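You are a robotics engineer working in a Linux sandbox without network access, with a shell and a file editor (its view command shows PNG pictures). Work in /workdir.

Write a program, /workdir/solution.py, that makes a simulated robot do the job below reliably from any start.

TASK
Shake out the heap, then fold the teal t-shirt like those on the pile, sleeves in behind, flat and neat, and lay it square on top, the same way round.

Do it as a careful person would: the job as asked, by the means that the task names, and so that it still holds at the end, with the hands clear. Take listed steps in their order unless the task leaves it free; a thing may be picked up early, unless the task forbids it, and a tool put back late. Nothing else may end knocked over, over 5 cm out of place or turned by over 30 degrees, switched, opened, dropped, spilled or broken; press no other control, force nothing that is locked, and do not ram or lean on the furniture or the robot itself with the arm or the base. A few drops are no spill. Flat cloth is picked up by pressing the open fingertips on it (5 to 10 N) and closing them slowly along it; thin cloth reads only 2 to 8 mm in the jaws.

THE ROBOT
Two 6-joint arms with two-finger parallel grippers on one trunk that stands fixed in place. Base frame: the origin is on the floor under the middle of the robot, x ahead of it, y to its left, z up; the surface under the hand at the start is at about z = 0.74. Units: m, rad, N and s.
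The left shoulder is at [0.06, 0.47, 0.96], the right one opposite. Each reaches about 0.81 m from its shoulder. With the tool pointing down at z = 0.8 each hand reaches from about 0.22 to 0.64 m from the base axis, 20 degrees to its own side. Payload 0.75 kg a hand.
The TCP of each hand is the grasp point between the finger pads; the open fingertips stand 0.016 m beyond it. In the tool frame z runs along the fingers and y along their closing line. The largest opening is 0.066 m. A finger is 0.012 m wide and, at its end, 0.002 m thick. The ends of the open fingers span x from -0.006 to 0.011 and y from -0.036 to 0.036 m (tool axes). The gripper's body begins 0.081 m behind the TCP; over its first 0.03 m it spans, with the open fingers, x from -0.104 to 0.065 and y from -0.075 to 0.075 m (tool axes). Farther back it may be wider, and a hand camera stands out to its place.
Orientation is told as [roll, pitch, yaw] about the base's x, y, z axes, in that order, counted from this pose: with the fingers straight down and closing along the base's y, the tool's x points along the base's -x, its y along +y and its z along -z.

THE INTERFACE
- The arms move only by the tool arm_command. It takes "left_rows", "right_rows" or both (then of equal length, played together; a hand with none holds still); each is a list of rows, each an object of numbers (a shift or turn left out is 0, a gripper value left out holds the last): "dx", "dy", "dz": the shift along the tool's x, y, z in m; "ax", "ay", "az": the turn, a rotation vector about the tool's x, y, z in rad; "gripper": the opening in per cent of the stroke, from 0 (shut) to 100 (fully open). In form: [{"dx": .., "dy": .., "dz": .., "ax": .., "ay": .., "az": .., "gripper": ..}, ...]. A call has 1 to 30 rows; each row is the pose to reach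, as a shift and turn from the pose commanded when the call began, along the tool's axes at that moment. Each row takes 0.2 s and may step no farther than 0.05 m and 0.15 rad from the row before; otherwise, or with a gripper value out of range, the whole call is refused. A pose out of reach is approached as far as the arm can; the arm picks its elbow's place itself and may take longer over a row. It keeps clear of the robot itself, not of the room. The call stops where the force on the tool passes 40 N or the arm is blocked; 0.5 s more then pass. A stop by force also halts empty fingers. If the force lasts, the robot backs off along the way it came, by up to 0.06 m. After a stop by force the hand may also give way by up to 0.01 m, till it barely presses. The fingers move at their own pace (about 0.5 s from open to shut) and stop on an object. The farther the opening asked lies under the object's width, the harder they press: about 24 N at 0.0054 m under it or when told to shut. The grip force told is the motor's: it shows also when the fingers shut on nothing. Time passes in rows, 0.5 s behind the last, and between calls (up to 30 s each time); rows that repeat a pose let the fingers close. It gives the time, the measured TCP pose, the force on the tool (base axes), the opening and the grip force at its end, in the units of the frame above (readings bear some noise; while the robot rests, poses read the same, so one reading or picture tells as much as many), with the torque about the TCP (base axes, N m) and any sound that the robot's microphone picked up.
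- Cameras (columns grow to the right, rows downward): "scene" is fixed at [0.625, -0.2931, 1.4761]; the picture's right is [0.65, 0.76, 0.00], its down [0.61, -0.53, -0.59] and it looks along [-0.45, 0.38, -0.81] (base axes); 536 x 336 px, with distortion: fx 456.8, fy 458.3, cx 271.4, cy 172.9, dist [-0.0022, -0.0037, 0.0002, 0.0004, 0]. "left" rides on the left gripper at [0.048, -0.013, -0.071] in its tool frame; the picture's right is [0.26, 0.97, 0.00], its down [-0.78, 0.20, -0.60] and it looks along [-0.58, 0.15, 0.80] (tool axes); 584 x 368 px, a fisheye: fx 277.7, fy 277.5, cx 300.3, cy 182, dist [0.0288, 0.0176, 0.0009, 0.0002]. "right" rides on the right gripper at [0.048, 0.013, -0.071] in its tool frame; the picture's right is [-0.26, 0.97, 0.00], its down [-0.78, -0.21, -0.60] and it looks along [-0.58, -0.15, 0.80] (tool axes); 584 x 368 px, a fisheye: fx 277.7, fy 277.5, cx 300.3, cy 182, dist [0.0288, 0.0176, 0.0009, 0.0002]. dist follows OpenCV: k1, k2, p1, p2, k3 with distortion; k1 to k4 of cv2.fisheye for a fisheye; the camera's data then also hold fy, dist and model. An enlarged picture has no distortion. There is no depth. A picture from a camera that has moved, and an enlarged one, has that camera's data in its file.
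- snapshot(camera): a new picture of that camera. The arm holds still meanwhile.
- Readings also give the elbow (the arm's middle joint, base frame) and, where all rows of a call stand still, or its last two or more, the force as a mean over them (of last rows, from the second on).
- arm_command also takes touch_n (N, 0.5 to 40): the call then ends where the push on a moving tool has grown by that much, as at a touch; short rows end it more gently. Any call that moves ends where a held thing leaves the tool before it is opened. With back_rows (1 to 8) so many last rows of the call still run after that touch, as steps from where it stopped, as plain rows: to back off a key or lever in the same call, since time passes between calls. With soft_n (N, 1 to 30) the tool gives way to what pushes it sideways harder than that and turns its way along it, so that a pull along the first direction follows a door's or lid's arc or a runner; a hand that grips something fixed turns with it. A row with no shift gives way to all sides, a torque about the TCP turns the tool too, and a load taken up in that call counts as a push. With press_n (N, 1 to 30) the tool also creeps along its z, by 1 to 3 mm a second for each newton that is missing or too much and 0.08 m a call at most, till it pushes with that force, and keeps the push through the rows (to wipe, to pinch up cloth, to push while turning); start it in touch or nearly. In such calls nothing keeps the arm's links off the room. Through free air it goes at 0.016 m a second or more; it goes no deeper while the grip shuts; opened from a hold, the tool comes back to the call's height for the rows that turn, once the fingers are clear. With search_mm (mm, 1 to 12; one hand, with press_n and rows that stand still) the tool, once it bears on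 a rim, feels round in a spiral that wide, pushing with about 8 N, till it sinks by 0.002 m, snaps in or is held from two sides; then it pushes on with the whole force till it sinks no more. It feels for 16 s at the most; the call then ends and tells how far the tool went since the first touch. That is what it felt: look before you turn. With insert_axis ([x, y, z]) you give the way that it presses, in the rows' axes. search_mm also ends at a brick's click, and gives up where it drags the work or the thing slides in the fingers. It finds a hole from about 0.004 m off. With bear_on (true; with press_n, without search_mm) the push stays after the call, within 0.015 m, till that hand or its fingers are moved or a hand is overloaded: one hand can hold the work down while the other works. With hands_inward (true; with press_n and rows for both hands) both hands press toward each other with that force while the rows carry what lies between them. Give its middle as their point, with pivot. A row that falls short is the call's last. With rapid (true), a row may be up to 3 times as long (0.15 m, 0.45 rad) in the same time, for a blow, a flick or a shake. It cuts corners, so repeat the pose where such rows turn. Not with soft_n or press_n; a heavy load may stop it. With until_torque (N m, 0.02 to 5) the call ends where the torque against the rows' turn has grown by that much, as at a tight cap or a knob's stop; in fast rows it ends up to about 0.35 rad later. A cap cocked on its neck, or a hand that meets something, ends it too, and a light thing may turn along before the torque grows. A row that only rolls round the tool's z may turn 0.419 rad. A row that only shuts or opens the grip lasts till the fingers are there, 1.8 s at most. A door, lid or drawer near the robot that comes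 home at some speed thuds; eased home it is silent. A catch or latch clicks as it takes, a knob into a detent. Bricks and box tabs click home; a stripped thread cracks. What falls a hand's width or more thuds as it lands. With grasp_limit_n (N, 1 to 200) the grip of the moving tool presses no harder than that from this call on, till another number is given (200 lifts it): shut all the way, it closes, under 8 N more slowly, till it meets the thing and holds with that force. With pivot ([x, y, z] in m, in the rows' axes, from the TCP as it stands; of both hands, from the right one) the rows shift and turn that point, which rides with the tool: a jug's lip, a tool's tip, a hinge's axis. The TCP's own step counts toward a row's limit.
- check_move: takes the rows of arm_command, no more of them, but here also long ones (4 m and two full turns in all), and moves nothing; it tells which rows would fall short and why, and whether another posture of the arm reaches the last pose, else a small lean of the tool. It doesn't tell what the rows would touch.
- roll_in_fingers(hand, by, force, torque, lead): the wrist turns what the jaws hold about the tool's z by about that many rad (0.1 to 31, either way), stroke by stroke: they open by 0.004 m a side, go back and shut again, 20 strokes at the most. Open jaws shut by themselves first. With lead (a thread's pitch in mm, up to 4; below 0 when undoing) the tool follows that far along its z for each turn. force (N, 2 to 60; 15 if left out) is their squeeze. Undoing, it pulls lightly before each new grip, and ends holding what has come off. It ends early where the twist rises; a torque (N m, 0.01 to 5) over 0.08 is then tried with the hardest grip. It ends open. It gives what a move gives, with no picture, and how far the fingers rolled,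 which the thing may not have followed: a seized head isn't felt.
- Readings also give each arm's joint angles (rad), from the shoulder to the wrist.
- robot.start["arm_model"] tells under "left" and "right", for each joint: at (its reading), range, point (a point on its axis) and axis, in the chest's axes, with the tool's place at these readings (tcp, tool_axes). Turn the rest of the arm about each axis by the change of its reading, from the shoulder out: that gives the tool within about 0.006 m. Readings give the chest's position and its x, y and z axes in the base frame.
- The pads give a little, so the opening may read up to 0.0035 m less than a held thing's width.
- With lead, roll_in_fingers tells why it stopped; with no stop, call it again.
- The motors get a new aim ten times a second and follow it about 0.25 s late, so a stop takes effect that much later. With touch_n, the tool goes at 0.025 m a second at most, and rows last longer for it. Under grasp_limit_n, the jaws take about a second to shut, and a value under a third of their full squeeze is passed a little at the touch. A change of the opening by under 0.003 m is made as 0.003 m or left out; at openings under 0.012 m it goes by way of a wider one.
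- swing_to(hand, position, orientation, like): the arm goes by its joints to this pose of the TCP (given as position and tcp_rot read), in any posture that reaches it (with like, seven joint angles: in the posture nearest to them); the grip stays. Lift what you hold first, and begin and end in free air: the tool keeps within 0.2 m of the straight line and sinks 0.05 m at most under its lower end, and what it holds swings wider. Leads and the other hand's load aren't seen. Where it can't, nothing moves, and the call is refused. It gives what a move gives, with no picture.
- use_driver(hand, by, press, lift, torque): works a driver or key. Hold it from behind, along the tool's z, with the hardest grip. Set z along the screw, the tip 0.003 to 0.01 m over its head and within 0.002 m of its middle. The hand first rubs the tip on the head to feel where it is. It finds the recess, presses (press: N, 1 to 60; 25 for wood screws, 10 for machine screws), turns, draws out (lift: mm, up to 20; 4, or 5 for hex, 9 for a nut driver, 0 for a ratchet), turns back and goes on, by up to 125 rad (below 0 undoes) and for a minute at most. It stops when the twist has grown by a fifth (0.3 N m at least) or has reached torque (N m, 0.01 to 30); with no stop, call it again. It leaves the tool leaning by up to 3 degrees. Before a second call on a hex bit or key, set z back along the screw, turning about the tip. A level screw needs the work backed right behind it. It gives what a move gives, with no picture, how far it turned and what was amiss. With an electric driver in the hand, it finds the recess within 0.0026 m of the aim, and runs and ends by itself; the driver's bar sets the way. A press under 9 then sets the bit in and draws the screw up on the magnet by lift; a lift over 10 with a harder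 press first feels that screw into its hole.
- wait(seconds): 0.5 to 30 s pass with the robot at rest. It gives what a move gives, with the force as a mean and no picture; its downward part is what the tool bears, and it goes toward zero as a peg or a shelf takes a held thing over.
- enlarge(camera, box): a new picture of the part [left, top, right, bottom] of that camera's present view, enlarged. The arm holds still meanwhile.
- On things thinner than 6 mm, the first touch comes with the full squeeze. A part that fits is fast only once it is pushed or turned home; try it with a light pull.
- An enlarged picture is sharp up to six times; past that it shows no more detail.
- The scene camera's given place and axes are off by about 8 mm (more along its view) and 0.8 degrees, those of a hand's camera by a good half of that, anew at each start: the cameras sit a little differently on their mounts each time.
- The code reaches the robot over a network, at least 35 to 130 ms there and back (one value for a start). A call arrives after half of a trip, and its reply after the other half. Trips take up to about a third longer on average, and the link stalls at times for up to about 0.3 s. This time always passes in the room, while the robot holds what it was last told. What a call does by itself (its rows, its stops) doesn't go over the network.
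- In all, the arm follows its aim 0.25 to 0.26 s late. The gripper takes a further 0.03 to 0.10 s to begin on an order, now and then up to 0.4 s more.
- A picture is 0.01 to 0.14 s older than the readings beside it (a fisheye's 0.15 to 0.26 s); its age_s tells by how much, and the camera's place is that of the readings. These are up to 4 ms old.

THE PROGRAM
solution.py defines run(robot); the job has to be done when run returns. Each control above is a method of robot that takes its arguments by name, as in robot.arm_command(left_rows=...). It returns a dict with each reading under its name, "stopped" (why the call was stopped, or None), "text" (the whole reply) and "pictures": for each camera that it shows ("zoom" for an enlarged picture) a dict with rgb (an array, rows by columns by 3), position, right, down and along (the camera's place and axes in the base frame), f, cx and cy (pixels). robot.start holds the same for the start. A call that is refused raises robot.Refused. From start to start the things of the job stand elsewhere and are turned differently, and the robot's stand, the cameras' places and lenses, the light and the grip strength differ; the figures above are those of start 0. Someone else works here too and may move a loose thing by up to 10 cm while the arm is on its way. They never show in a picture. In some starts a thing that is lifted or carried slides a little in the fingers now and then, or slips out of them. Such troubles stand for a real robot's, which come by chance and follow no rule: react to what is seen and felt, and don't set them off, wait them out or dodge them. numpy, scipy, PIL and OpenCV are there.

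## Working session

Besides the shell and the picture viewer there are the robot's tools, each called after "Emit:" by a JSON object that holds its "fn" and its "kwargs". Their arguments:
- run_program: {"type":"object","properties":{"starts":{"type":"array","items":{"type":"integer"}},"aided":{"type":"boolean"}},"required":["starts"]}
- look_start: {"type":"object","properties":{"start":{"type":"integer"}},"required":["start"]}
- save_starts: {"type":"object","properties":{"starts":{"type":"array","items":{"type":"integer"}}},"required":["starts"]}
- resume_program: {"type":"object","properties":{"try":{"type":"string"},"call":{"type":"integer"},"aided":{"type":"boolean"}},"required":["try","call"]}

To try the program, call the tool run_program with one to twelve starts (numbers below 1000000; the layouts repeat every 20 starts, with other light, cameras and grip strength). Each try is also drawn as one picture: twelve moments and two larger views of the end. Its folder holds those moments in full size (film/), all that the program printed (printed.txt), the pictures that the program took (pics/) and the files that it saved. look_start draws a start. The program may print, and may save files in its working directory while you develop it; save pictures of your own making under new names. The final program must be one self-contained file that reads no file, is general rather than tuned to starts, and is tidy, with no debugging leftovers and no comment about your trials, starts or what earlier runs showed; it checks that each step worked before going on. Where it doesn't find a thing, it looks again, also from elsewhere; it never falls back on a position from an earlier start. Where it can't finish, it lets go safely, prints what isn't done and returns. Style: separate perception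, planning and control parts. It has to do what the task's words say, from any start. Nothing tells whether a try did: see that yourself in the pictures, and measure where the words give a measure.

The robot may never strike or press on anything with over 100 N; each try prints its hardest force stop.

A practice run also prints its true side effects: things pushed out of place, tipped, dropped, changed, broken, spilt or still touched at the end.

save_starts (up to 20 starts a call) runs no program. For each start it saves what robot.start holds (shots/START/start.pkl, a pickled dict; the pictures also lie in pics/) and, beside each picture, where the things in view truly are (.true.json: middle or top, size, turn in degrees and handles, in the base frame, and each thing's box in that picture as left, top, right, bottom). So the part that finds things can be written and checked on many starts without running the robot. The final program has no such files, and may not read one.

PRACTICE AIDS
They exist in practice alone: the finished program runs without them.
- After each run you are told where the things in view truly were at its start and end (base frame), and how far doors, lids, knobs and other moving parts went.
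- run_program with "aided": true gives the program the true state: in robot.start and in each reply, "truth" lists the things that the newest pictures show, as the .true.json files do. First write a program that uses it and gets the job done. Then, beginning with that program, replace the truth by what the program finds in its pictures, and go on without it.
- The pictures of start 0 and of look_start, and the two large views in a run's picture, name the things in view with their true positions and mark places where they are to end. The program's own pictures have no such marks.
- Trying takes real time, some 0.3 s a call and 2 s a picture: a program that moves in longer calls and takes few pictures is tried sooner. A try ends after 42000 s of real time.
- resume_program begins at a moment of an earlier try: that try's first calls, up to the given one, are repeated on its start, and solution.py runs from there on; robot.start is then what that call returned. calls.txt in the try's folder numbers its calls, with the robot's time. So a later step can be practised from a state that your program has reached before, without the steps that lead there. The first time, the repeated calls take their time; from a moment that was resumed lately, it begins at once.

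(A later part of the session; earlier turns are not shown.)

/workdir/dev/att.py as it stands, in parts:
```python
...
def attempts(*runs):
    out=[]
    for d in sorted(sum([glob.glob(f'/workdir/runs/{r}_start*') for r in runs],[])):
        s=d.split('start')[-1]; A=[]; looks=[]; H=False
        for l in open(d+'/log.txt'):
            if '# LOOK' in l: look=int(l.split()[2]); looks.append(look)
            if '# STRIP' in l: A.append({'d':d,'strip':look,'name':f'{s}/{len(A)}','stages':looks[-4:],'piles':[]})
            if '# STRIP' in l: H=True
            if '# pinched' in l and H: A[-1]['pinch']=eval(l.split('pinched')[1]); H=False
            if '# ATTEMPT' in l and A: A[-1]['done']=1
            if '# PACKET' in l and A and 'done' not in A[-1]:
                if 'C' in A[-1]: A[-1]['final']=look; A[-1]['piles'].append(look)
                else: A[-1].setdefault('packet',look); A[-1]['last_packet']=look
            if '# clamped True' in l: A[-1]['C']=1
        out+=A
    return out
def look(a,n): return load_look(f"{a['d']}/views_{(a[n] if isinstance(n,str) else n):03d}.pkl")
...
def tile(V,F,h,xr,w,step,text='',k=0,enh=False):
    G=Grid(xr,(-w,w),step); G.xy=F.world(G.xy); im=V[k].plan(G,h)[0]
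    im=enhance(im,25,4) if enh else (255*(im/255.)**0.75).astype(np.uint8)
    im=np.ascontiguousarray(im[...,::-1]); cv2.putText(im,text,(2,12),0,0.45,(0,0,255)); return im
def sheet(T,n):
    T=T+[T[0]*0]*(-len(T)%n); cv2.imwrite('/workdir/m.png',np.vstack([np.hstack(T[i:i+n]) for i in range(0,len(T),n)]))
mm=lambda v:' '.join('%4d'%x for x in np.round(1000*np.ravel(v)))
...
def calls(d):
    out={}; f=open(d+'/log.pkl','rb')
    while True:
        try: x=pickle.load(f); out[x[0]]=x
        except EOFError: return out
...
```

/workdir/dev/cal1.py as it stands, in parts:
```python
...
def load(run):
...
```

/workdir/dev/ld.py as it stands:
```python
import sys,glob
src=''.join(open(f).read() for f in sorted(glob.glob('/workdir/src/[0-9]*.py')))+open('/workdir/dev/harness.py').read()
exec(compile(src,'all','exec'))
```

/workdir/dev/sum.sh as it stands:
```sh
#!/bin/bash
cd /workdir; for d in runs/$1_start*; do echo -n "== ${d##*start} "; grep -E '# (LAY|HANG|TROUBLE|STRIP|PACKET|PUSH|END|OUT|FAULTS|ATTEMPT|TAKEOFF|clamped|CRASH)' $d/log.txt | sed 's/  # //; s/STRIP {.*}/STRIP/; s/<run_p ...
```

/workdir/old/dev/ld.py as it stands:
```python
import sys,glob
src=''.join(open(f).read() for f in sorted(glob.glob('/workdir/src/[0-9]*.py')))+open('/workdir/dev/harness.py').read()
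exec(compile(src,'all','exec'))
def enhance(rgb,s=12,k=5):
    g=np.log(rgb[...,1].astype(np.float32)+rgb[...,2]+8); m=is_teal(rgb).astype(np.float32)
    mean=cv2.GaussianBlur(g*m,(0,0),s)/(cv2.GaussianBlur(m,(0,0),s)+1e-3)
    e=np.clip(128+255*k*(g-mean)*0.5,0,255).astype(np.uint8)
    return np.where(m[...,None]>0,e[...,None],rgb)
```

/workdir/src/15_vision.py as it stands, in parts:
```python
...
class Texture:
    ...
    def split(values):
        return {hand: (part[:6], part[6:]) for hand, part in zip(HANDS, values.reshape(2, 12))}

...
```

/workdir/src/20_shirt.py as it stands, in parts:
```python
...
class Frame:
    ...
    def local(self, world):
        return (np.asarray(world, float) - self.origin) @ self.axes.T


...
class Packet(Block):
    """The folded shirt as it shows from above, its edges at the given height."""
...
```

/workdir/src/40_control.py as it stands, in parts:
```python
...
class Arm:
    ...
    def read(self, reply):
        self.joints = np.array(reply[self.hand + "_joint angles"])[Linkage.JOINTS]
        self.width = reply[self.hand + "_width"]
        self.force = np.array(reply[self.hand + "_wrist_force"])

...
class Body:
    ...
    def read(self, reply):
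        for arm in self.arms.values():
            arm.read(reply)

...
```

Emit:
{"fn": "run_program", "kwargs": {"starts": [93,94,96,97,100,101,102,103,105,110,112,119], "aided": true}}

```text
start 93: the program ran to its end; ended at 708 s after 510 calls; force stops 0; side effects: none; picture: runs/060_start93/film.png
truly, at the start (base frame, m): teal t-shirt middle [0.455, -0.054, 0.771], its own corners (two of the hem, then the upper outer ends) [[0.464, -0.014, 0.741], [0.483, -0.064, 0.742], [0.467, -0.174, 0.741], [0.399, -0.017, 0.741]], the middle of its top edge [0.455, -0.078, 0.783], 20% lying open; folded teal t-shirt middle [0.429, 0.278, 0.771], turned -105.0 degrees; folded teal t-shirt middle [0.438, 0.278, 0.75], turned -108.0 degrees
truly, at the end (base frame, m): teal t-shirt middle [0.505, -0.038, 0.758], its own corners (two of the hem, then the upper outer ends) [[0.565, -0.021, 0.755], [0.572, -0.044, 0.755], [0.544, 0.024, 0.753], [0.546, -0.06, 0.748]], the middle of its top edge [0.489, -0.036, 0.773], 22% lying open; folded teal t-shirt middle [0.428, 0.265, 0.771], turned -107.0 degrees; folded teal t-shirt middle [0.437, 0.265, 0.75], turned -109.0 degrees
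Not done: folding the shirt neatly onto the pile (an arm was stopped on its way).

start 94: the program ran to its end; ended at 703 s after 502 calls; force stops 1, the hardest at 40 N; side effects: none; picture: runs/060_start94/film.png
truly, at the start (base frame, m): teal t-shirt middle [0.455, -0.054, 0.771], its own corners (two of the hem, then the upper outer ends) [[0.464, -0.014, 0.741], [0.483, -0.064, 0.742], [0.467, -0.174, 0.741], [0.399, -0.017, 0.741]], the middle of its top edge [0.455, -0.078, 0.783], 20% lying open; folded teal t-shirt middle [0.411, 0.252, 0.771], turned -82.0 degrees; folded teal t-shirt middle [0.422, 0.262, 0.75], turned -85.0 degrees
truly, at the end (base frame, m): teal t-shirt middle [0.524, -0.094, 0.753], its own corners (two of the hem, then the upper outer ends) [[0.569, -0.096, 0.748], [0.579, -0.113, 0.753], [0.567, -0.041, 0.762], [0.556, -0.095, 0.757]], the middle of its top edge [0.644, -0.075, 0.75], 31% lying open
Not done: folding the shirt neatly onto the pile (an arm was stopped on its way).

start 96: the program ran to its end; ended at 668 s after 444 calls; force stops 0; side effects: none; picture: runs/060_start96/film.png
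truly, at the start (base frame, m): teal t-shirt middle [0.455, -0.054, 0.771], its own corners (two of the hem, then the upper outer ends) [[0.464, -0.014, 0.741], [0.483, -0.064, 0.742], [0.467, -0.174, 0.741], [0.399, -0.017, 0.741]], the middle of its top edge [0.455, -0.078, 0.783], 20% lying open; folded teal t-shirt middle [0.426, 0.275, 0.771], turned -112.0 degrees; folded teal t-shirt middle [0.435, 0.279, 0.75], turned -114.0 degrees
truly, at the end (base frame, m): teal t-shirt middle [0.414, 0.266, 0.793], its own corners (two of the hem, then the upper outer ends) [[0.467, 0.238, 0.79], [0.452, 0.213, 0.792], [0.463, 0.296, 0.795], [0.424, 0.252, 0.791]], the middle of its top edge [0.518, 0.221, 0.789], 29% lying open
The shirt lies folded on the pile.

start 97: the program ran to its end; ended at 777 s after 592 calls; force stops 0; side effects: none; picture: runs/060_start97/film.png
truly, at the start (base frame, m): teal t-shirt middle [0.463, -0.061, 0.772], its own corners (two of the hem, then the upper outer ends) [[0.376, -0.068, 0.742], [0.449, -0.056, 0.741], [0.509, -0.159, 0.741], [0.405, 0.015, 0.741]], the middle of its top edge [0.551, -0.084, 0.742], 21% lying open; folded teal t-shirt middle [0.477, 0.297, 0.771], turned -99.0 degrees; folded teal t-shirt middle [0.486, 0.294, 0.75], turned -101.0 degrees
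truly, at the end (base frame, m): teal t-shirt middle [0.463, 0.294, 0.792], its own corners (two of the hem, then the upper outer ends) [[0.513, 0.3, 0.789], [0.509, 0.252, 0.791], [0.502, 0.339, 0.795], [0.514, 0.264, 0.789]], the middle of its top edge [0.581, 0.28, 0.787], 31% lying open
The shirt lies folded on the pile.

start 100: the program ran to its end; ended at 641 s after 471 calls; force stops 0; side effects: none; picture: runs/060_start100/film.png
truly, at the start (base frame, m): teal t-shirt middle [0.455, -0.054, 0.771], its own corners (two of the hem, then the upper outer ends) [[0.464, -0.014, 0.741], [0.483, -0.064, 0.742], [0.467, -0.174, 0.741], [0.399, -0.017, 0.741]], the middle of its top edge [0.455, -0.078, 0.783], 20% lying open; folded teal t-shirt middle [0.411, 0.292, 0.771], turned -75.0 degrees; folded teal t-shirt middle [0.421, 0.305, 0.75], turned -78.0 degrees
truly, at the end (base frame, m): teal t-shirt middle [0.448, -0.083, 0.747], its own corners (two of the hem, then the upper outer ends) [[0.638, 0.106, 0.745], [0.676, -0.194, 0.751], [0.388, -0.193, 0.752], [0.399, 0.061, 0.758]], the middle of its top edge [0.254, -0.099, 0.742], 81% lying open

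start 101: the program ran to its end; ended at 542 s after 386 calls; force stops 0; side effects: none; picture: runs/060_start101/film.png
truly, at the start (base frame, m): teal t-shirt middle [0.463, -0.061, 0.772], its own corners (two of the hem, then the upper outer ends) [[0.376, -0.068, 0.742], [0.449, -0.056, 0.741], [0.509, -0.159, 0.741], [0.405, 0.015, 0.741]], the middle of its top edge [0.551, -0.084, 0.742], 21% lying open; folded teal t-shirt middle [0.454, 0.253, 0.771], turned -82.0 degrees; folded teal t-shirt middle [0.465, 0.264, 0.75], turned -84.0 degrees
truly, at the end (base frame, m): teal t-shirt middle [0.445, 0.284, 0.794], its own corners (two of the hem, then the upper outer ends) [[0.498, 0.304, 0.791], [0.494, 0.289, 0.791], [0.472, 0.333, 0.806], [0.508, 0.316, 0.783]], the middle of its top edge [0.559, 0.283, 0.788], 29% lying open
The shirt lies folded on the pile.

start 102: the program ran to its end; ended at 690 s after 523 calls; force stops 0; side effects: none; picture: runs/060_start102/film.png
truly, at the start (base frame, m): teal t-shirt middle [0.455, -0.054, 0.771], its own corners (two of the hem, then the upper outer ends) [[0.464, -0.014, 0.741], [0.483, -0.064, 0.742], [0.467, -0.174, 0.741], [0.399, -0.017, 0.741]], the middle of its top edge [0.455, -0.078, 0.783], 20% lying open; folded teal t-shirt middle [0.479, 0.263, 0.771], turned -107.0 degrees; folded teal t-shirt middle [0.489, 0.264, 0.75], turned -109.0 degrees
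truly, at the end (base frame, m): teal t-shirt middle [0.481, 0.277, 0.795], its own corners (two of the hem, then the upper outer ends) [[0.525, 0.252, 0.793], [0.516, 0.251, 0.794], [0.533, 0.313, 0.802], [0.51, 0.233, 0.792]], the middle of its top edge [0.575, 0.206, 0.784], 27% lying open
The shirt lies folded on the pile.

start 103: the program ran to its end; ended at 423 s after 298 calls; force stops 0; side effects: none; picture: runs/060_start103/film.png
truly, at the start (base frame, m): teal t-shirt middle [0.463, -0.061, 0.772], its own corners (two of the hem, then the upper outer ends) [[0.376, -0.068, 0.742], [0.449, -0.056, 0.741], [0.509, -0.159, 0.741], [0.405, 0.015, 0.741]], the middle of its top edge [0.551, -0.084, 0.742], 21% lying open; folded teal t-shirt middle [0.475, 0.243, 0.771], turned -65.0 degrees; folded teal t-shirt middle [0.482, 0.249, 0.75], turned -68.0 degrees
truly, at the end (base frame, m): teal t-shirt middle [0.464, 0.232, 0.793], its own corners (two of the hem, then the upper outer ends) [[0.542, 0.268, 0.791], [0.533, 0.222, 0.791], [0.48, 0.271, 0.792], [0.446, 0.27, 0.791]], the middle of its top edge [0.571, 0.274, 0.783], 30% lying open
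The shirt lies folded on the pile.

start 105: the program ran to its end; ended at 521 s after 366 calls; force stops 0; side effects: tee pile was pushed out of place; picture: runs/060_start105/film.png
truly, at the start (base frame, m): teal t-shirt middle [0.475, -0.086, 0.771], its own corners (two of the hem, then the upper outer ends) [[0.466, -0.126, 0.741], [0.447, -0.076, 0.742], [0.463, 0.034, 0.741], [0.531, -0.123, 0.741]], the middle of its top edge [0.475, -0.062, 0.783], 20% lying open; folded teal t-shirt middle [0.475, 0.276, 0.771], turned -94.0 degrees; folded teal t-shirt middle [0.485, 0.276, 0.75], turned -97.0 degrees
truly, at the end (base frame, m): teal t-shirt middle [0.476, 0.183, 0.793], its own corners (two of the hem, then the upper outer ends) [[0.537, 0.202, 0.788], [0.542, 0.149, 0.791], [0.507, 0.23, 0.795], [0.511, 0.171, 0.79]], the middle of its top edge [0.596, 0.194, 0.783], 30% lying open
Not done: folding the shirt neatly onto the pile (the pile is not back in its place).

start 110: the program ran to its end; ended at 832 s after 569 calls; force stops 0; side effects: none; picture: runs/060_start110/film.png
truly, at the start (base frame, m): teal t-shirt middle [0.467, -0.079, 0.772], its own corners (two of the hem, then the upper outer ends) [[0.554, -0.072, 0.742], [0.481, -0.084, 0.741], [0.421, 0.019, 0.741], [0.525, -0.155, 0.741]], the middle of its top edge [0.379, -0.056, 0.742], 21% lying open; folded teal t-shirt middle [0.453, 0.283, 0.771], turned -59.0 degrees; folded teal t-shirt middle [0.459, 0.288, 0.75], turned -61.0 degrees
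truly, at the end (base frame, m): teal t-shirt middle [0.443, 0.273, 0.793], its own corners (two of the hem, then the upper outer ends) [[0.488, 0.311, 0.793], [0.505, 0.299, 0.788], [0.441, 0.331, 0.8], [0.455, 0.279, 0.793]], the middle of its top edge [0.535, 0.342, 0.784], 28% lying open
The shirt lies folded on the pile.

start 112: the program ran to its end; ended at 571 s after 423 calls; force stops 1, the hardest at 49 N; side effects: none; picture: runs/060_start112/film.png
truly, at the start (base frame, m): teal t-shirt middle [0.455, -0.054, 0.771], its own corners (two of the hem, then the upper outer ends) [[0.464, -0.014, 0.741], [0.483, -0.064, 0.742], [0.467, -0.174, 0.741], [0.399, -0.017, 0.741]], the middle of its top edge [0.455, -0.078, 0.783], 20% lying open; folded teal t-shirt middle [0.446, 0.287, 0.771], turned -94.0 degrees; folded teal t-shirt middle [0.456, 0.286, 0.75], turned -97.0 degrees
truly, at the end (base frame, m): teal t-shirt middle [0.555, -0.034, 0.754], its own corners (two of the hem, then the upper outer ends) [[0.589, -0.015, 0.752], [0.594, -0.048, 0.748], [0.589, 0.006, 0.754], [0.606, -0.05, 0.747]], the middle of its top edge [0.671, -0.004, 0.75], 29% lying open; folded teal t-shirt middle [0.452, 0.291, 0.771], turned -93.0 degrees; folded teal t-shirt middle [0.458, 0.288, 0.75], turned -96.0 degrees
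Not done: folding the shirt neatly onto the pile (an arm was stopped on its way).

start 119: the program ran to its end; ended at 803 s after 609 calls; force stops 0; side effects: none; picture: runs/060_start119/film.png
truly, at the start (base frame, m): teal t-shirt middle [0.455, -0.054, 0.771], its own corners (two of the hem, then the upper outer ends) [[0.464, -0.014, 0.741], [0.483, -0.064, 0.742], [0.467, -0.174, 0.741], [0.399, -0.017, 0.741]], the middle of its top edge [0.455, -0.078, 0.783], 20% lying open; folded teal t-shirt middle [0.475, 0.304, 0.771], turned -90.0 degrees; folded teal t-shirt middle [0.485, 0.307, 0.75], turned -92.0 degrees
truly, at the end (base frame, m): teal t-shirt middle [0.457, 0.304, 0.795], its own corners (two of the hem, then the upper outer ends) [[0.418, 0.226, 0.775], [0.492, 0.262, 0.786], [0.454, 0.32, 0.782], [0.483, 0.335, 0.782]], the middle of its top edge [0.586, 0.281, 0.783], 29% lying open
Not done: folding the shirt neatly onto the pile (it is not smooth).
```

```bash
cd /workdir; dev/sum.sh 060 | cut -c1-330; python3 dev/all.py 060
```

```text
== 100 A H H e s s h STRIP [0.193, 0.175, 0.155] 0.429 
   PACKET [0.506, -0.068, 8.741, 0.194, 0.19] fill 0.929 out 0.005 print 0.005 collar [0.337, 0.031] crease 14.5 share 0.641 wmax 0.199 overhang 0.391 FAULTS [] P clamped True [0.0084, 0.0062] 
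   PACKET [0.431, 0.219, 14.803, 0.231, 0.188] fill 0.968 out 0.003 print 0.006 collar [0.225, 0.007] crease 0.1 share 0.955 wmax 0.194 overhang 0.008 P FAULTS ['its collar does not show on top'] A 
   PACKET [0.408, 0.295, 16.858, 0.232, 0.187] fill 0.964 out 0.003 print 0.006 collar [0.2, 0.015] crease 0.1 share 0.958 wmax 0.191 overhang 0.009 TAKEOFF H H e H H e h s OUT OF TIME END 640.2 
== 101 A H H e TROUBLE an arm was stopped on its way H H e s h TROUBLE an arm was stopped on its way h STRIP [0.179, 0.166, 0.154] 0.418 
   PACKET [0.517, -0.034, 4.335, 0.187, 0.176] fill 0.938 out 0.009 print 0.013 collar [0.316, 0.03] crease 13.3 share 0.519 wmax 0.188 overhang 0.306 FAULTS [] P P clamped True [0.0084, 0.0051] 
   PACKET [0.468, 0.192, 5.156, 0.225, 0.184] fill 0.956 out 0.004 print 0.003 collar [0.567, 0.002] crease 1.0 share 0.966 wmax 0.19 overhang 0.009 P P P P FAULTS [] END 542.1 
== 102 A H s h h STRIP [0.158, 0.156, 0.159] 0.422 
   PACKET [0.517, -0.014, 1.446, 0.181, 0.167] fill 0.947 out 0.009 print 0.009 collar [0.348, 0.014] crease 11.1 share 0.245 wmax 0.182 overhang 0.306 TROUBLE an arm was stopped on its way A H H e H H e h s h STRIP [0.162, 0.16, 0.14] 0.425 
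   PACKET [0.506, -0.025, 9.698, 0.19, 0.157] fill 0.935 out 0.005 print 0.003 collar [0.206, 0.01] crease 4.7 share 0.697 wmax 0.166 overhang 0.344 FAULTS ["it is not of the pile's size"] P clamped True [0.0086, 0.0062] 
   PACKET [0.47, 0.222, -37.354, 0.231, 0.173] fill 0.944 out 0.003 print 0.002 collar [0.681, 0.01] crease 0.8 share 0.997 wmax 0.178 overhang 0.014 P FAULTS [] END 689.4 
== 103 A H H e s s h STRIP [0.186, 0.165, 0.154] 0.431 
   PACKET [0.504, -0.096, 25.384, 0.186, 0.187] fill 0.962 out 0.007 print 0.005 collar [0.502, 0.032] crease 13.2 share 0.8 wmax 0.196 overhang 0.322 FAULTS [] P clamped True [0.007, 0.007] 
   PACKET [0.404, 0.2, 25.669, 0.216, 0.185] fill 0.975 out 0.003 print 0.001 collar [0.707, 0.0] crease 0.2 share 0.986 wmax 0.191 overhang 0.008 P FAULTS [] END 422.5 
== 105 A H H e H H e h s h STRIP [0.178, 0.172, 0.153] 0.422 
   PACKET [0.513, -0.05, 7.489, 0.185, 0.178] fill 0.96 out 0.006 print 0.0 collar [0.318, 0.022] crease 12.6 share 0.674 wmax 0.188 overhang 0.344 FAULTS [] P P clamped True [0.0083, 0.0069] 
   PACKET [0.447, 0.185, 12.45, 0.219, 0.186] fill 0.961 out 0.005 print 0.003 collar [0.588, 0.005] crease 0.7 share 0.936 wmax 0.195 overhang 0.008 P FAULTS [] END 520.8 
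== 110 A H H e s s h STRIP [0.176, 0.159, 0.146] 0.421 
   PACKET [0.513, -0.04, 9.463, 0.184, 0.171] fill 0.975 out 0.01 print 0.011 collar [0.366, 0.016] crease 13.6 share 0.649 wmax 0.185 overhang 0.356 FAULTS ['its front is off the middle'] A H H e H H e h s h STRIP [0.177, 0.166, 0.158] 0.426 
   PACKET [0.503, -0.044, 13.491, 0.187, 0.183] fill 0.951 out 0.005 print 0.012 collar [0.179, 0.014] crease 10.9 share 0.78 wmax 0.191 overhang 0.342 FAULTS [] P P clamped True [0.0112, 0.006] 
   PACKET [0.365, 0.23, 36.36, 0.227, 0.185] fill 0.919 out 0.005 print 0.007 collar [0.674, 0.006] crease 0.2 share 0.997 wmax 0.195 overhang 0.018 P FAULTS [] END 831.8 
== 112 A H H e s s h h TROUBLE the shirt has shifted A H H e s s h STRIP [0.165, 0.157, 0.161] 0.419 
   PACKET [0.52, -0.041, 6.369, 0.191, 0.18] fill 0.938 out 0.007 print 0.004 collar [0.409, 0.027] crease 12.0 share 0.722 wmax 0.193 overhang 0.342 TROUBLE an arm was stopped on its way END 571.4 
== 119 A H H e s s h STRIP [0.179, 0.177, 0.162] 0.424 
   PACKET [0.514, -0.033, 5.628, 0.194, 0.178] fill 0.934 out 0.015 print 0.013 collar [0.364, 0.007] crease 15.6 share 0.48 wmax 0.197 overhang 0.348 FAULTS ["it is not of the pile's size"] A H H e s s h h TROUBLE an arm was stopped on its way h STRIP [0.181, 0.167, 0.156] 0.422 
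   PACKET [0.509, -0.023, 3.883, 0.179, 0.186] fill 0.95 out 0.005 print 0.003 collar [0.216, 0.029] crease 15.2 share 0.436 wmax 0.195 overhang 0.348 FAULTS [] P P clamped True [0.0056, 0.007] 
   PACKET [0.431, 0.223, -6.27, 0.223, 0.174] fill 0.972 out 0.009 print 0.001 collar [0.703, 0.001] crease 1.4 share 0.836 wmax 0.186 overhang 0.016 P P FAULTS ['it is not smooth'] END 802.5 
== 93 A H H e s s h STRIP [0.187, 0.178, 0.158] 0.429 
   PACKET [0.515, -0.068, 8.399, 0.183, 0.188] fill 0.953 out 0.005 print 0.004 collar [0.344, 0.034] crease 15.7 share 0.474 wmax 0.195 overhang 0.349 FAULTS [] P clamped True [0.008, 0.0052] 
   PACKET [0.428, 0.264, -19.571, 0.226, 0.186] fill 0.951 out 0.004 print 0.013 collar [0.359, 0.024] crease 0.5 share 0.944 wmax 0.193 overhang 0.013 FAULTS ['its front is off the middle'] A 
   PACKET [0.428, 0.264, -19.561, 0.226, 0.186] fill 0.95 out 0.004 print 0.013 collar [0.431, 0.021] crease 0.5 share 0.944 wmax 0.193 overhang 0.013 TAKEOFF H H e s h TROUBLE an arm was stopped on its way STRIP [0.168, 0.165, 0.159] 0.422 TROUBLE an arm was stopped on its way END 708.2 
== 94 A H H e s s h STRIP [0.184, 0.17, 0.171] 0.427 
   PACKET [0.518, -0.065, 12.649, 0.195, 0.184] fill 0.94 out 0.004 print 0.006 collar [0.241, 0.036] crease 10.8 share 0.61 wmax 0.192 overhang 0.344 FAULTS ["it is not of the pile's size"] A H H e s s h STRIP [0.191, 0.178, 0.163] 0.426 
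   PACKET [0.512, -0.09, 7.519, 0.177, 0.189] fill 0.971 out 0.006 print 0.009 collar [0.238, 0.016] crease 13.8 share 0.525 wmax 0.2 overhang 0.365 FAULTS ['its collar does not show on top'] P P TROUBLE an arm was stopped on its way P END 702.7 
== 96 A H H e H H e s s TROUBLE an arm was stopped on its way H H H e h s s h STRIP [0.184, 0.17, 0.149] 0.421 
   PACKET [0.507, -0.051, 13.181, 0.195, 0.183] fill 0.942 out 0.006 print 0.011 collar [0.365, 0.038] crease 8.3 share 0.918 wmax 0.195 overhang 0.345 FAULTS [] P clamped True [0.0084, 0.0072] 
   PACKET [0.42, 0.26, -24.984, 0.223, 0.18] fill 0.957 out 0.014 print 0.005 collar [0.767, 0.012] crease 0.7 share 0.991 wmax 0.196 overhang 0.015 FAULTS [] END 667.3 
== 97 A H H e s s h s h STRIP [0.169, 0.161, 0.14] 0.427 
   PACKET [0.514, -0.01, -3.75, 0.187, 0.175] fill 0.907 out 0.01 print 0.008 collar [0.232, 0.004] crease 16.4 share 0.492 wmax 0.191 overhang 0.309 TROUBLE an arm was stopped on its way A H H e h s s h STRIP [0.185, 0.185, 0.171] 0.423 
   PACKET [0.517, -0.044, 4.13, 0.191, 0.183] fill 0.932 out 0.008 print 0.005 collar [0.26, 0.037] crease 18.0 share 0.485 wmax 0.199 overhang 0.353 FAULTS [] P P clamped True [0.0054, 0.0084] 
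   PACKET [0.462, 0.221, -7.942, 0.222, 0.188] fill 0.97 out 0.004 print 0.005 collar [0.486, 0.002] crease 0.2 share 0.995 wmax 0.194 overhang 0.009 P FAULTS [] END 777.0 
```

```bash
cd /workdir && grep -B1 "# TROUBLE.*stopped" runs/060_start*/log.txt | grep -v -E "TROUBLE|^--" | sed 's/runs.060_start//; s/.log.txt//; s/the commanded pose is now the measured one//' | cut -c1-420
```

```text
101-80 arm_command t=131.6 real=30 rapid=True STOP=stopped in row 3 (left hand): the held thing left the tool;  | l n=10 [0.316, 0.1441, 1.1098] F=[-0.4, -1.0, 1.7] w=0.0 | r n=10 [0.3172, -0.3935, 1.1034] F=[1.8, 0.2, 0.6] w=0.0036 stopped in row 3 (left hand): the held thing left the tool; the commanded pose is now the measured one
101-160 arm_command t=255.7 real=24 rapid=True | l n=13 [0.5965, 0.1066, 0.7949] F=[-4.1, 3.1, 0.6] w=0.0018 | r n=13 [0.651, -0.1521, 0.7985] F=[0.0, -0.5, 1.3] w=0.0036 right hand out of reach, approached as far as the arm can: row 13 (row 13: joint 2 at its end (1 is at the shoulder); short by 0.013 m and 0.035 rad)
102-213 arm_command t=285.9 real=32  | r n=16 [0.6606, -0.0355, 0.7737] F=[-2.5, -2.8, 2.1] w=0.0655 right hand out of reach, approached as far as the arm can: row 12 (row 12: joint 2 at its end (1 is at the shoulder); short by 0.005 m and 0.017 rad)
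112-421 arm_command t=568.6 real=5 rapid=True STOP=stopped in row 4 (right hand): the force on the tool passed its limit at 49 N (the readings are from after the stop);  | l n=10 [0.2917, 0.2084, 1.4031] F=[1.2, -0.3, 2.6] w=0.0658 | r n=10 [0.6154, -0.0385, 0.8132] F=[3.3, 2.6, -0.6] w=0.0659 stops so far: 1, the hardest at 49 N ; stopped in row 4 (right hand): the force on the tool passed its limit at 49 N (the rea
119-411 arm_command t=557.9 real=15 rapid=True | l n=10 [0.6366, 0.1203, 0.7991] F=[-4.9, 3.5, 0.5] w=0.0031 | r n=10 [0.6543, -0.1377, 0.7984] F=[-4.7, -2.2, 1.0] w=0.0022 right hand out of reach, approached as far as the arm can: row 1 (row 1: joint 2 at its end (1 is at the shoulder); short by 0.012 m and 0.017 rad)
93-418 arm_command t=585.2 real=7  STOP=stopped in row 3 (right hand): the held thing left the tool;  | r n=9 [0.332, -0.1928, 0.8264] F=[-0.9, -0.5, -0.9] w=0.0 stopped in row 3 (right hand): the held thing left the tool; the commanded pose is now the measured one
93-508 arm_command t=706.0 real=34  | l n=11 [0.5371, 0.0324, 0.7897] F=[-4.8, 2.7, 0.8] w=0.0049 | r n=11 [0.5491, -0.1147, 0.801] F=[-6.0, -1.8, 0.4] w=0.0062 left hand out of reach, approached as far as the arm can: row 10 (row 10: joint 2 at its end (1 is at the shoulder); short by 0.005 m and 0.0 rad)
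94-484 arm_command t=685.6 real=7  STOP=stopped in row 2 (left hand): the force on the tool passed its limit at 40 N (the readings are from after the stop);  | l n=2 [0.5834, 0.0009, 0.7771] F=[1.5, -1.5, 2.7] w=0.0546 | r n=2 [0.5837, -0.1682, 0.7701] F=[3.4, 3.0, 0.8] w=0.0546 stops so far: 1, the hardest at 40 N ; stopped in row 2 (left hand): the force on the tool passed its limit at 40 N (the readings are from a
96-159 arm_command t=248.7 real=15 rapid=True STOP=stopped in row 1 (right hand): the held thing left the tool;  | l n=8 [0.4102, 0.0786, 1.1654] F=[-0.7, 0.1, -1.3] w=0.0036 | r n=8 [0.4373, -0.2119, 1.1632] F=[-0.9, -1.1, -1.8] w=0.0 stopped in row 1 (right hand): the held thing left the tool; the commanded pose is now the measured one
97-303 arm_command t=402.9 real=26  | l n=16 [0.6267, -0.0168, 0.7853] F=[-3.3, 2.9, 4.4] w=0.0656 left hand out of reach, approached as far as the arm can: row 7 (row 7: joint 2 at its end (1 is at the shoulder); short by 0.005 m and 0.0 rad)
```

```bash
cd /workdir && sed -n '/^class Linkage/,$p' src/10_kin.py; grep -E "^(41[3-9]|42[0-3]) " runs/060_start112/log.txt | cut -c1-200; grep -E "^(48[0-6]) |CLAMP" runs/060_start94/log.txt | cut -c1-260; python3 - <<'E'
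import pickle,numpy as np
d=pickle.load(open('/workdir/shots/0/start.pkl','rb')); m=d['arm_model']['right']; print([j['range'] for j in (m['joints'] if 'joints' in m else m)] if 'joints' in m else m)
exec(open('/workdir/dev/att.py').read())
C=calls('/workdir/runs/060_start112')
for n in range(418,424): print(n,C[n][3].get('right_joint angles'))
E
```

```text
class Linkage:
    """Kinematics of one arm. A pose is the place of the fingertips and the tool axes."""

    UPPER, CRANK, FOREARM, HAND = 0.3, 0.06, 0.3, 0.1997 + TIP
    JOINTS = [0, 1, 3, 4, 5, 6]  # the readings that belong to real joints
    LOW = np.array([-2.9, -1.7, 0.5, -2.6, 0.12, -2.95])
    HIGH = np.array([2.9, 1.19, 3.0, 2.6, 2.08, 2.95])

    def __init__(self, hand):
        self.sense = -1.0 if hand == "left" else 1.0
        self.shoulder = np.array([0.06, -0.47 * self.sense, 0.96])

    def frames(self, q):
        """Elbow, wrist, fingertips and tool axes at the joint angles q."""
        upper = rot_z(self.sense * q[0]) @ rot_y(q[1])
        elbow = self.shoulder + upper @ [self.CRANK, 0, self.UPPER]
        fore = upper @ rot_y(q[2])
        wrist = elbow + fore[:, 2] * self.FOREARM
        axes = fore @ rot_z(self.sense * q[3]) @ rot_y(q[4]) @ rot_z(self.sense * q[5])
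        return elbow, wrist, wrist + axes[:, 2] * self.HAND, axes

    def forward(self, q):
        return self.frames(q)[2:]

    def inverse(self, position, axes):
        w = position - axes[:, 2] * self.HAND - self.shoulder
        upper, crank = np.hypot(self.UPPER, self.CRANK), np.arctan2(self.CRANK, self.UPPER)
        cosine = (w @ w - upper ** 2 - self.FOREARM ** 2) / (2 * upper * self.FOREARM)
        bend = np.arccos(np.clip(cosine, -1, 1))
        rise = np.arctan2(np.hypot(w[0], w[1]), w[2]) - np.arctan2(
            self.FOREARM * np.sin(bend), upper + self.FOREARM * np.cos(bend))
        yaw = heading(w)
        m = (rot_z(yaw) @ rot_y(rise + bend)).T @ axes
        return np.array([self.sense * yaw, rise - crank, bend + crank,
                         self.sense * np.arctan2(m[1, 2], m[0, 2]),
                         np.arccos(np.clip(m[2, 2], -1, 1)),
                         self.sense * np.arctan2(m[2, 1], -m[2, 0])])

    def reaches(self, position, axes):
        q = self.inverse(position, axes)
        return bool(np.all(q > self.LOW) and np.all(q < self.HIGH))

    def lean_to_reach(self, position, axes):
        """The tool axes, leaned away from the shoulder just as far as the position needs."""
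        least_bend = self.LOW[2] + np.interp(position[2] - TABLE_Z, [0.1, 0.3], [0.0, 0.35])

        def stretched(candidate):
            q = self.inverse(position, candidate)
            return q[2] < least_bend or q[1] > self.HIGH[1] or q[4] > self.HIGH[4]

        if not stretched(axes):
            return axes
        outward = unit(position - self.shoulder)
        turn = unit(np.cross(axes[:, 2], outward)) * np.arccos(axes[:, 2] @ outward)
        low, high = 0.0, next((share for share in np.arange(0.1, 0.95, 0.1)
                               if not stretched(rot_about(turn * share) @ axes)), 0.7)
        for _ in range(8):
            middle = (low + high) / 2
            low, high = (middle, high) if stretched(rot_about(turn * middle) @ axes) else (low, middle)
        return rot_about(turn * high) @ axes

    def give(self, point):
        """How far the fingertips at this point of the table yield to each newton from below."""
        return 0.0042 * float(np.sum((point - self.shoulder[:2]) ** 2))

    def sag(self, q):
        """How far the soft shoulder and elbow yield to the weight of the arm."""
        elbow, wrist, tip, _ = self.frames(q)
        outward = np.append(direction(self.sense * q[0]), 0)
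        levers = np.array([(self.shoulder + elbow) / 2, (elbow + wrist) / 2,
                           wrist + 0.417 * (tip - wrist)]) @ outward
        weights = np.array([7.8, 5.9, 7.4])
        at_shoulder = weights @ (levers - self.shoulder @ outward)
        at_elbow = weights[1:] @ (levers[1:] - elbow @ outward)
        return np.array([0, 0.0034 * at_shoulder, 0.0022 * at_elbow, 0, 0, 0])


LINKAGE = {hand: Linkage(hand) for hand in HANDS}
413 arm_command t=557.9 real=7 rapid=True | l n=2 [0.5186, 0.1496, 0.9564] F=[4.4, -1.8, 0.6] w=0.025 | r n=2 [0.5611, -0.1934, 0.9585] F=[4.8, 2.0, 1.0] w=0.0251 
414 arm_command t=560.7 real=2 rapid=True | l n=11 [0.2919, 0.2084, 1.4031] F=[-0.7, 0.6, -1.9] w=0.0658 | r n=11 [0.2565, -0.2048, 1.3957] F=[0.4, 0.7, 1.1] w=0.0659 
415 snapshot t=560.7 real=1 camera=left 
416 snapshot t=560.7 real=1 camera=right 
417 enlarge t=560.7 real=1 camera=left box=[228, 155, 319, 239] 6.23 times; it has an f, cx and cy of its own
418 enlarge t=560.7 real=1 camera=right box=[281, 139, 376, 231] 5.98 times; it has an f, cx and cy of its own
419 arm_command t=563.5 real=2 rapid=True | r n=7 [0.4916, -0.0403, 0.8522] F=[-1.4, -0.1, 0.5] w=0.0659 
420 arm_command t=567.5 real=36  | r n=16 [0.6622, -0.0269, 0.8654] F=[-6.9, -5.0, 2.0] w=0.0659 
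421 arm_command t=568.6 real=5 rapid=True STOP=stopped in row 4 (right hand): the force on the tool passed its limit at 49 N (the readings are from after the stop); the commanded pose is now the measu
422 arm_command t=570.2 real=6  | l n=1 [0.2917, 0.2084, 1.4031] F=[1.8, -0.8, 2.2] w=0.0402 | r n=1 [0.6258, -0.0341, 0.8331] F=[1.4, 1.7, -0.2] w=0.0402 stops so far: 1, the hardest at 49 N
423 arm_command t=571.4 real=1  | l n=3 [0.2979, 0.2065, 1.4693] F=[0.2, 0.0, -0.2] w=0.0402 | r n=3 [0.624, -0.0351, 0.897] F=[5.8, 4.0, 0.1] w=0.0402 stops so far: 1, the hardest at 49 N
480 enlarge t=678.8 real=1 camera=right box=[280, 141, 392, 245] 4.99 times; it has an f, cx and cy of its own
  # CLAMP [-1.3, 1.064, 0.157] [[0.044, 0.057], [0.044, -0.057]] True
481 arm_command t=682.3 real=2 rapid=True | l n=8 [0.5708, 0.0096, 0.8563] F=[-4.7, 3.5, -0.2] w=0.0553 | r n=8 [0.5757, -0.1914, 0.8439] F=[0.0, 0.7, 0.3] w=0.0549 
482 arm_command t=683.6 real=1  | l n=3 [0.5694, 0.0119, 0.7759] F=[-3.6, 1.8, 0.7] w=0.0553 | r n=3 [0.5777, -0.1907, 0.7702] F=[-9.2, -4.9, 11.1] w=0.0546 
483 arm_command t=684.4 real=5  | l n=1 [0.5725, 0.0098, 0.7758] F=[-2.7, 3.0, 5.7] w=0.0556 
484 arm_command t=685.6 real=7  STOP=stopped in row 2 (left hand): the force on the tool passed its limit at 40 N (the readings are from after the stop); the commanded pose is now the measured one | l n=2 [0.5834, 0.0009, 0.7771] F=[1.5, -1.5, 2.7] w=0.0546 | 
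485 arm_command t=686.6 real=9  | l n=1 [0.5814, 0.0029, 0.7728] F=[1.5, -0.4, -1.0] w=0.0395 | r n=1 [0.5865, -0.1769, 0.769] F=[2.5, 1.3, -1.1] w=0.0395 stops so far: 1, the hardest at 40 N
486 arm_command t=687.9 real=11  | l n=3 [0.5816, 0.0003, 0.8597] F=[-0.9, -0.1, -0.7] w=0.0399 | r n=3 [0.584, -0.1783, 0.8529] F=[2.6, 0.1, -1.1] w=0.0395 stops so far: 1, the hardest at 40 N
{'at': [0.73269, 0.2234, 0.0, 1.43326, 0.00017, 1.50796, 0.72728], 'range': [[-3.05433, 3.05433], [-1.81514, 1.22173], [0.0, 0.0], [0.03491, 3.10669], [-3.05433, 3.05433], [-1.8326, 2.19911], [-3.05433, 3.05433]], 'point': [[0.06, -0.47, -0.0481], [0.06, -0.47, 0.0], [0.06, -0.47, 0.0], [0.1526, -0.3867, 0.2793], [0.3007, -0.2534, 0.2622], [0.3748, -0.1868, 0.2536], [0.373, -0.1884, 0.1489]], 'axis': [[0.0, 0.0, 1.0], [-0.6689, 0.7434, 0.0], [0.0, 0.0, 0.0], [-0.6689, 0.7434, 0.0], [0.7406, 0.6664, -0.0858], [-0.6689, 0.7434, 0.0002], [-0.0173, -0.0153, -0.9997]], 'slides': [False, False, False, False, False, False, False], 'tcp': [0.3714, -0.1898, 0.0539], 'tool_axes': [[-0.9999, -0.0044, 0.0166], [-0.0047, 0.9999, -0.0152], [-0.0165, -0.0153, -0.9997]]}
418 None
419 [0.843, 0.864, 0.0, 0.932, -0.208, 1.105, 0.77]
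420 [0.665, 1.206, 0.0, 0.405, -0.173, 0.712, 0.557]
421 [0.668, 1.103, 0.0, 0.693, -0.038, 0.724, 0.911]
422 [0.668, 1.108, 0.0, 0.634, -0.065, 0.733, 0.892]
423 [0.668, 1.021, 0.0, 0.595, -0.054, 0.845, 0.862]
```

```bash
cd /workdir && cat > dev/all.py <<'E'
# every attempt of a batch: packet before and after the sweeps, and on the pile
exec(open('/workdir/dev/att.py').read())
T=[]
for a in attempts(sys.argv[1]):
    if 'packet' not in a or (len(sys.argv)>2 and a['name'].split('/')[0] not in sys.argv[2:]): continue
    for k,cam in (('packet',1),('swept',1),('final',0)):
        if k in a:
            V,c,p,t,x=look(a,k); pk=Packet(V,c,p.axes[0] if k=='final' else np.array([1.,0]),x['height']); T.append(tile(V,pk,x['height'],(-0.135,0.135),0.115,0.0011,a['name'],cam))
            if k!='packet': print(a['name'],k,mm([pk.length,pk.width,pk.widest]),'fill %.2f cr %.1f share %.2f collar %.2f'%(pk.fill,1e4*pk.creases,pk.print_share,pk.collar),'off',mm([pk.collar_offset,min(pk.print_offset,1)]),'out',mm(pk.sticks_out),*([ 'cuffs',mm([pk.local(q[:2])[1] for q in t['own_corners'][2:]]),'neck',mm(pk.local(t['neck'][:2])),t['top_z']] if t else []),[q[2] for q in a['pinch']] if k=='swept' else '')
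        else: T.append(T[-1]*0)
sheet(T,9)
E
python3 - <<'E'
s=open('/workdir/dev/att.py').read()
s=s.replace("            if '# clamped True' in l","            if '# FAULTS' in l and A and 'done' not in A[-1]: A[-1].setdefault('swept',look)\n            if '# clamped True' in l")
open('/workdir/dev/att.py','w').write(s)
E
python3 dev/all.py 060
```

```text
100/0 swept  231  185  192 fill 0.98 cr 0.1 share 0.95 collar 0.41 off    2    2 out    4 cuffs   19  -17 neck  114  -11 0.773 [0.004, 0.0047]
100/0 final  232  187  191 fill 0.96 cr 0.1 share 0.96 collar 0.20 off   17    6 out    2 cuffs   23  -12 neck  111   -6 0.814 
101/0 swept  228  172  177 fill 0.97 cr 0.4 share 0.88 collar 0.47 off   16    9 out    3 cuffs   44   23 neck  100  -11 0.775 [0.0033, 0.0081]
101/0 final  228  188  194 fill 0.95 cr 2.1 share 0.98 collar 0.59 off    2    5 out    4 cuffs   55   35 neck  100   -2 0.814 
102/1 swept  223  155  166 fill 0.98 cr 0.2 share 0.96 collar 0.52 off    5    5 out    6 cuffs   59  -13 neck  105   -6 0.779 [0.0059, 0.0047]
102/1 final  230  174  180 fill 0.94 cr 0.8 share 1.00 collar 0.81 off   10    4 out    3 cuffs   61  -17 neck   99    0 0.814 
103/0 swept  221  186  196 fill 0.95 cr 0.8 share 0.94 collar 0.57 off   10    7 out    6 cuffs   26   36 neck  111   -3 0.781 [0.0062, 0.0056]
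103/0 final  218  185  191 fill 0.97 cr 0.1 share 0.99 collar 0.73 off    2    0 out    4 cuffs   35   49 neck  114    0 0.814 
105/0 swept  227  175  185 fill 0.93 cr 0.7 share 0.88 collar 0.34 off    3    1 out    6 cuffs   35  -26 neck  105  -16 0.781 [0.0046, 0.004]
105/0 final  221  185  194 fill 0.96 cr 0.7 share 0.94 collar 0.60 off    5    3 out    6 cuffs   36  -22 neck  118  -17 0.814 
110/0 swept  230  171  177 fill 0.96 cr 0.3 share 0.90 collar 0.65 off   18   11 out    4 cuffs   49    8 neck  114  -20 0.773 [0.0065, 0.0054]
110/1 swept  231  180  191 fill 0.95 cr 0.3 share 0.92 collar 0.64 off    2   10 out    8 cuffs   44   -2 neck  117   -7 0.782 [0.0065, 0.006]
110/1 final  232  184  195 fill 0.92 cr 0.1 share 1.01 collar 0.62 off    7    7 out    6 cuffs   49   -2 neck  108    5 0.818 
119/0 swept  238  177  184 fill 0.96 cr 0.3 share 0.97 collar 0.58 off   11   12 out    7 cuffs   54  -19 neck  114  -12 0.774 [0.0036, 0.0048]
119/1 swept  229  183  191 fill 0.95 cr 0.3 share 0.98 collar 0.47 off    2    3 out    5 cuffs   49  -22 neck  115    2 0.776 [0.005, 0.0039]
119/1 final  222  173  186 fill 0.97 cr 1.4 share 0.80 collar 0.66 off    2    2 out    9 cuffs   15   35 neck  112    0 0.82 
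93/0 swept  226  186  193 fill 0.97 cr 0.1 share 0.99 collar 0.39 off   10    4 out    5 cuffs   35  -18 neck  114   -9 0.777 [0.0032, 0.0045]
93/0 final  226  186  193 fill 0.95 cr 0.5 share 0.94 collar 0.36 off   24   13 out    4 cuffs   36   -2 neck  105    5 0.817 
94/0 swept  241  182  186 fill 0.96 cr 0.6 share 0.99 collar 0.36 off   11    3 out    3 cuffs   36  -35 neck  114  -15 0.772 [0.0046, 0.0056]
94/1 swept  225  187  195 fill 0.97 cr 0.6 share 1.00 collar 0.26 off    9    8 out    6 cuffs   39  -13 neck  108   -6 0.776 [0.0046, 0.0042]
96/0 swept  217  179  194 fill 0.97 cr 0.4 share 0.94 collar 0.53 off    1   11 out   11 cuffs   39  -15 neck  109   -3 0.776 [0.0056, 0.005]
96/0 final  223  180  196 fill 0.96 cr 0.7 share 0.99 collar 0.77 off   12    5 out   14 cuffs   51   -6 neck  105    6 0.81 
97/1 swept  226  182  193 fill 0.96 cr 0.4 share 0.93 collar 0.31 off    7    5 out    7 cuffs   45  -27 neck  113   -7 0.774 [0.004, 0.004]
97/1 final  223  187  194 fill 0.97 cr 0.2 share 0.99 collar 0.59 off    0    4 out    4 cuffs   50  -23 neck  113    0 0.816 
```

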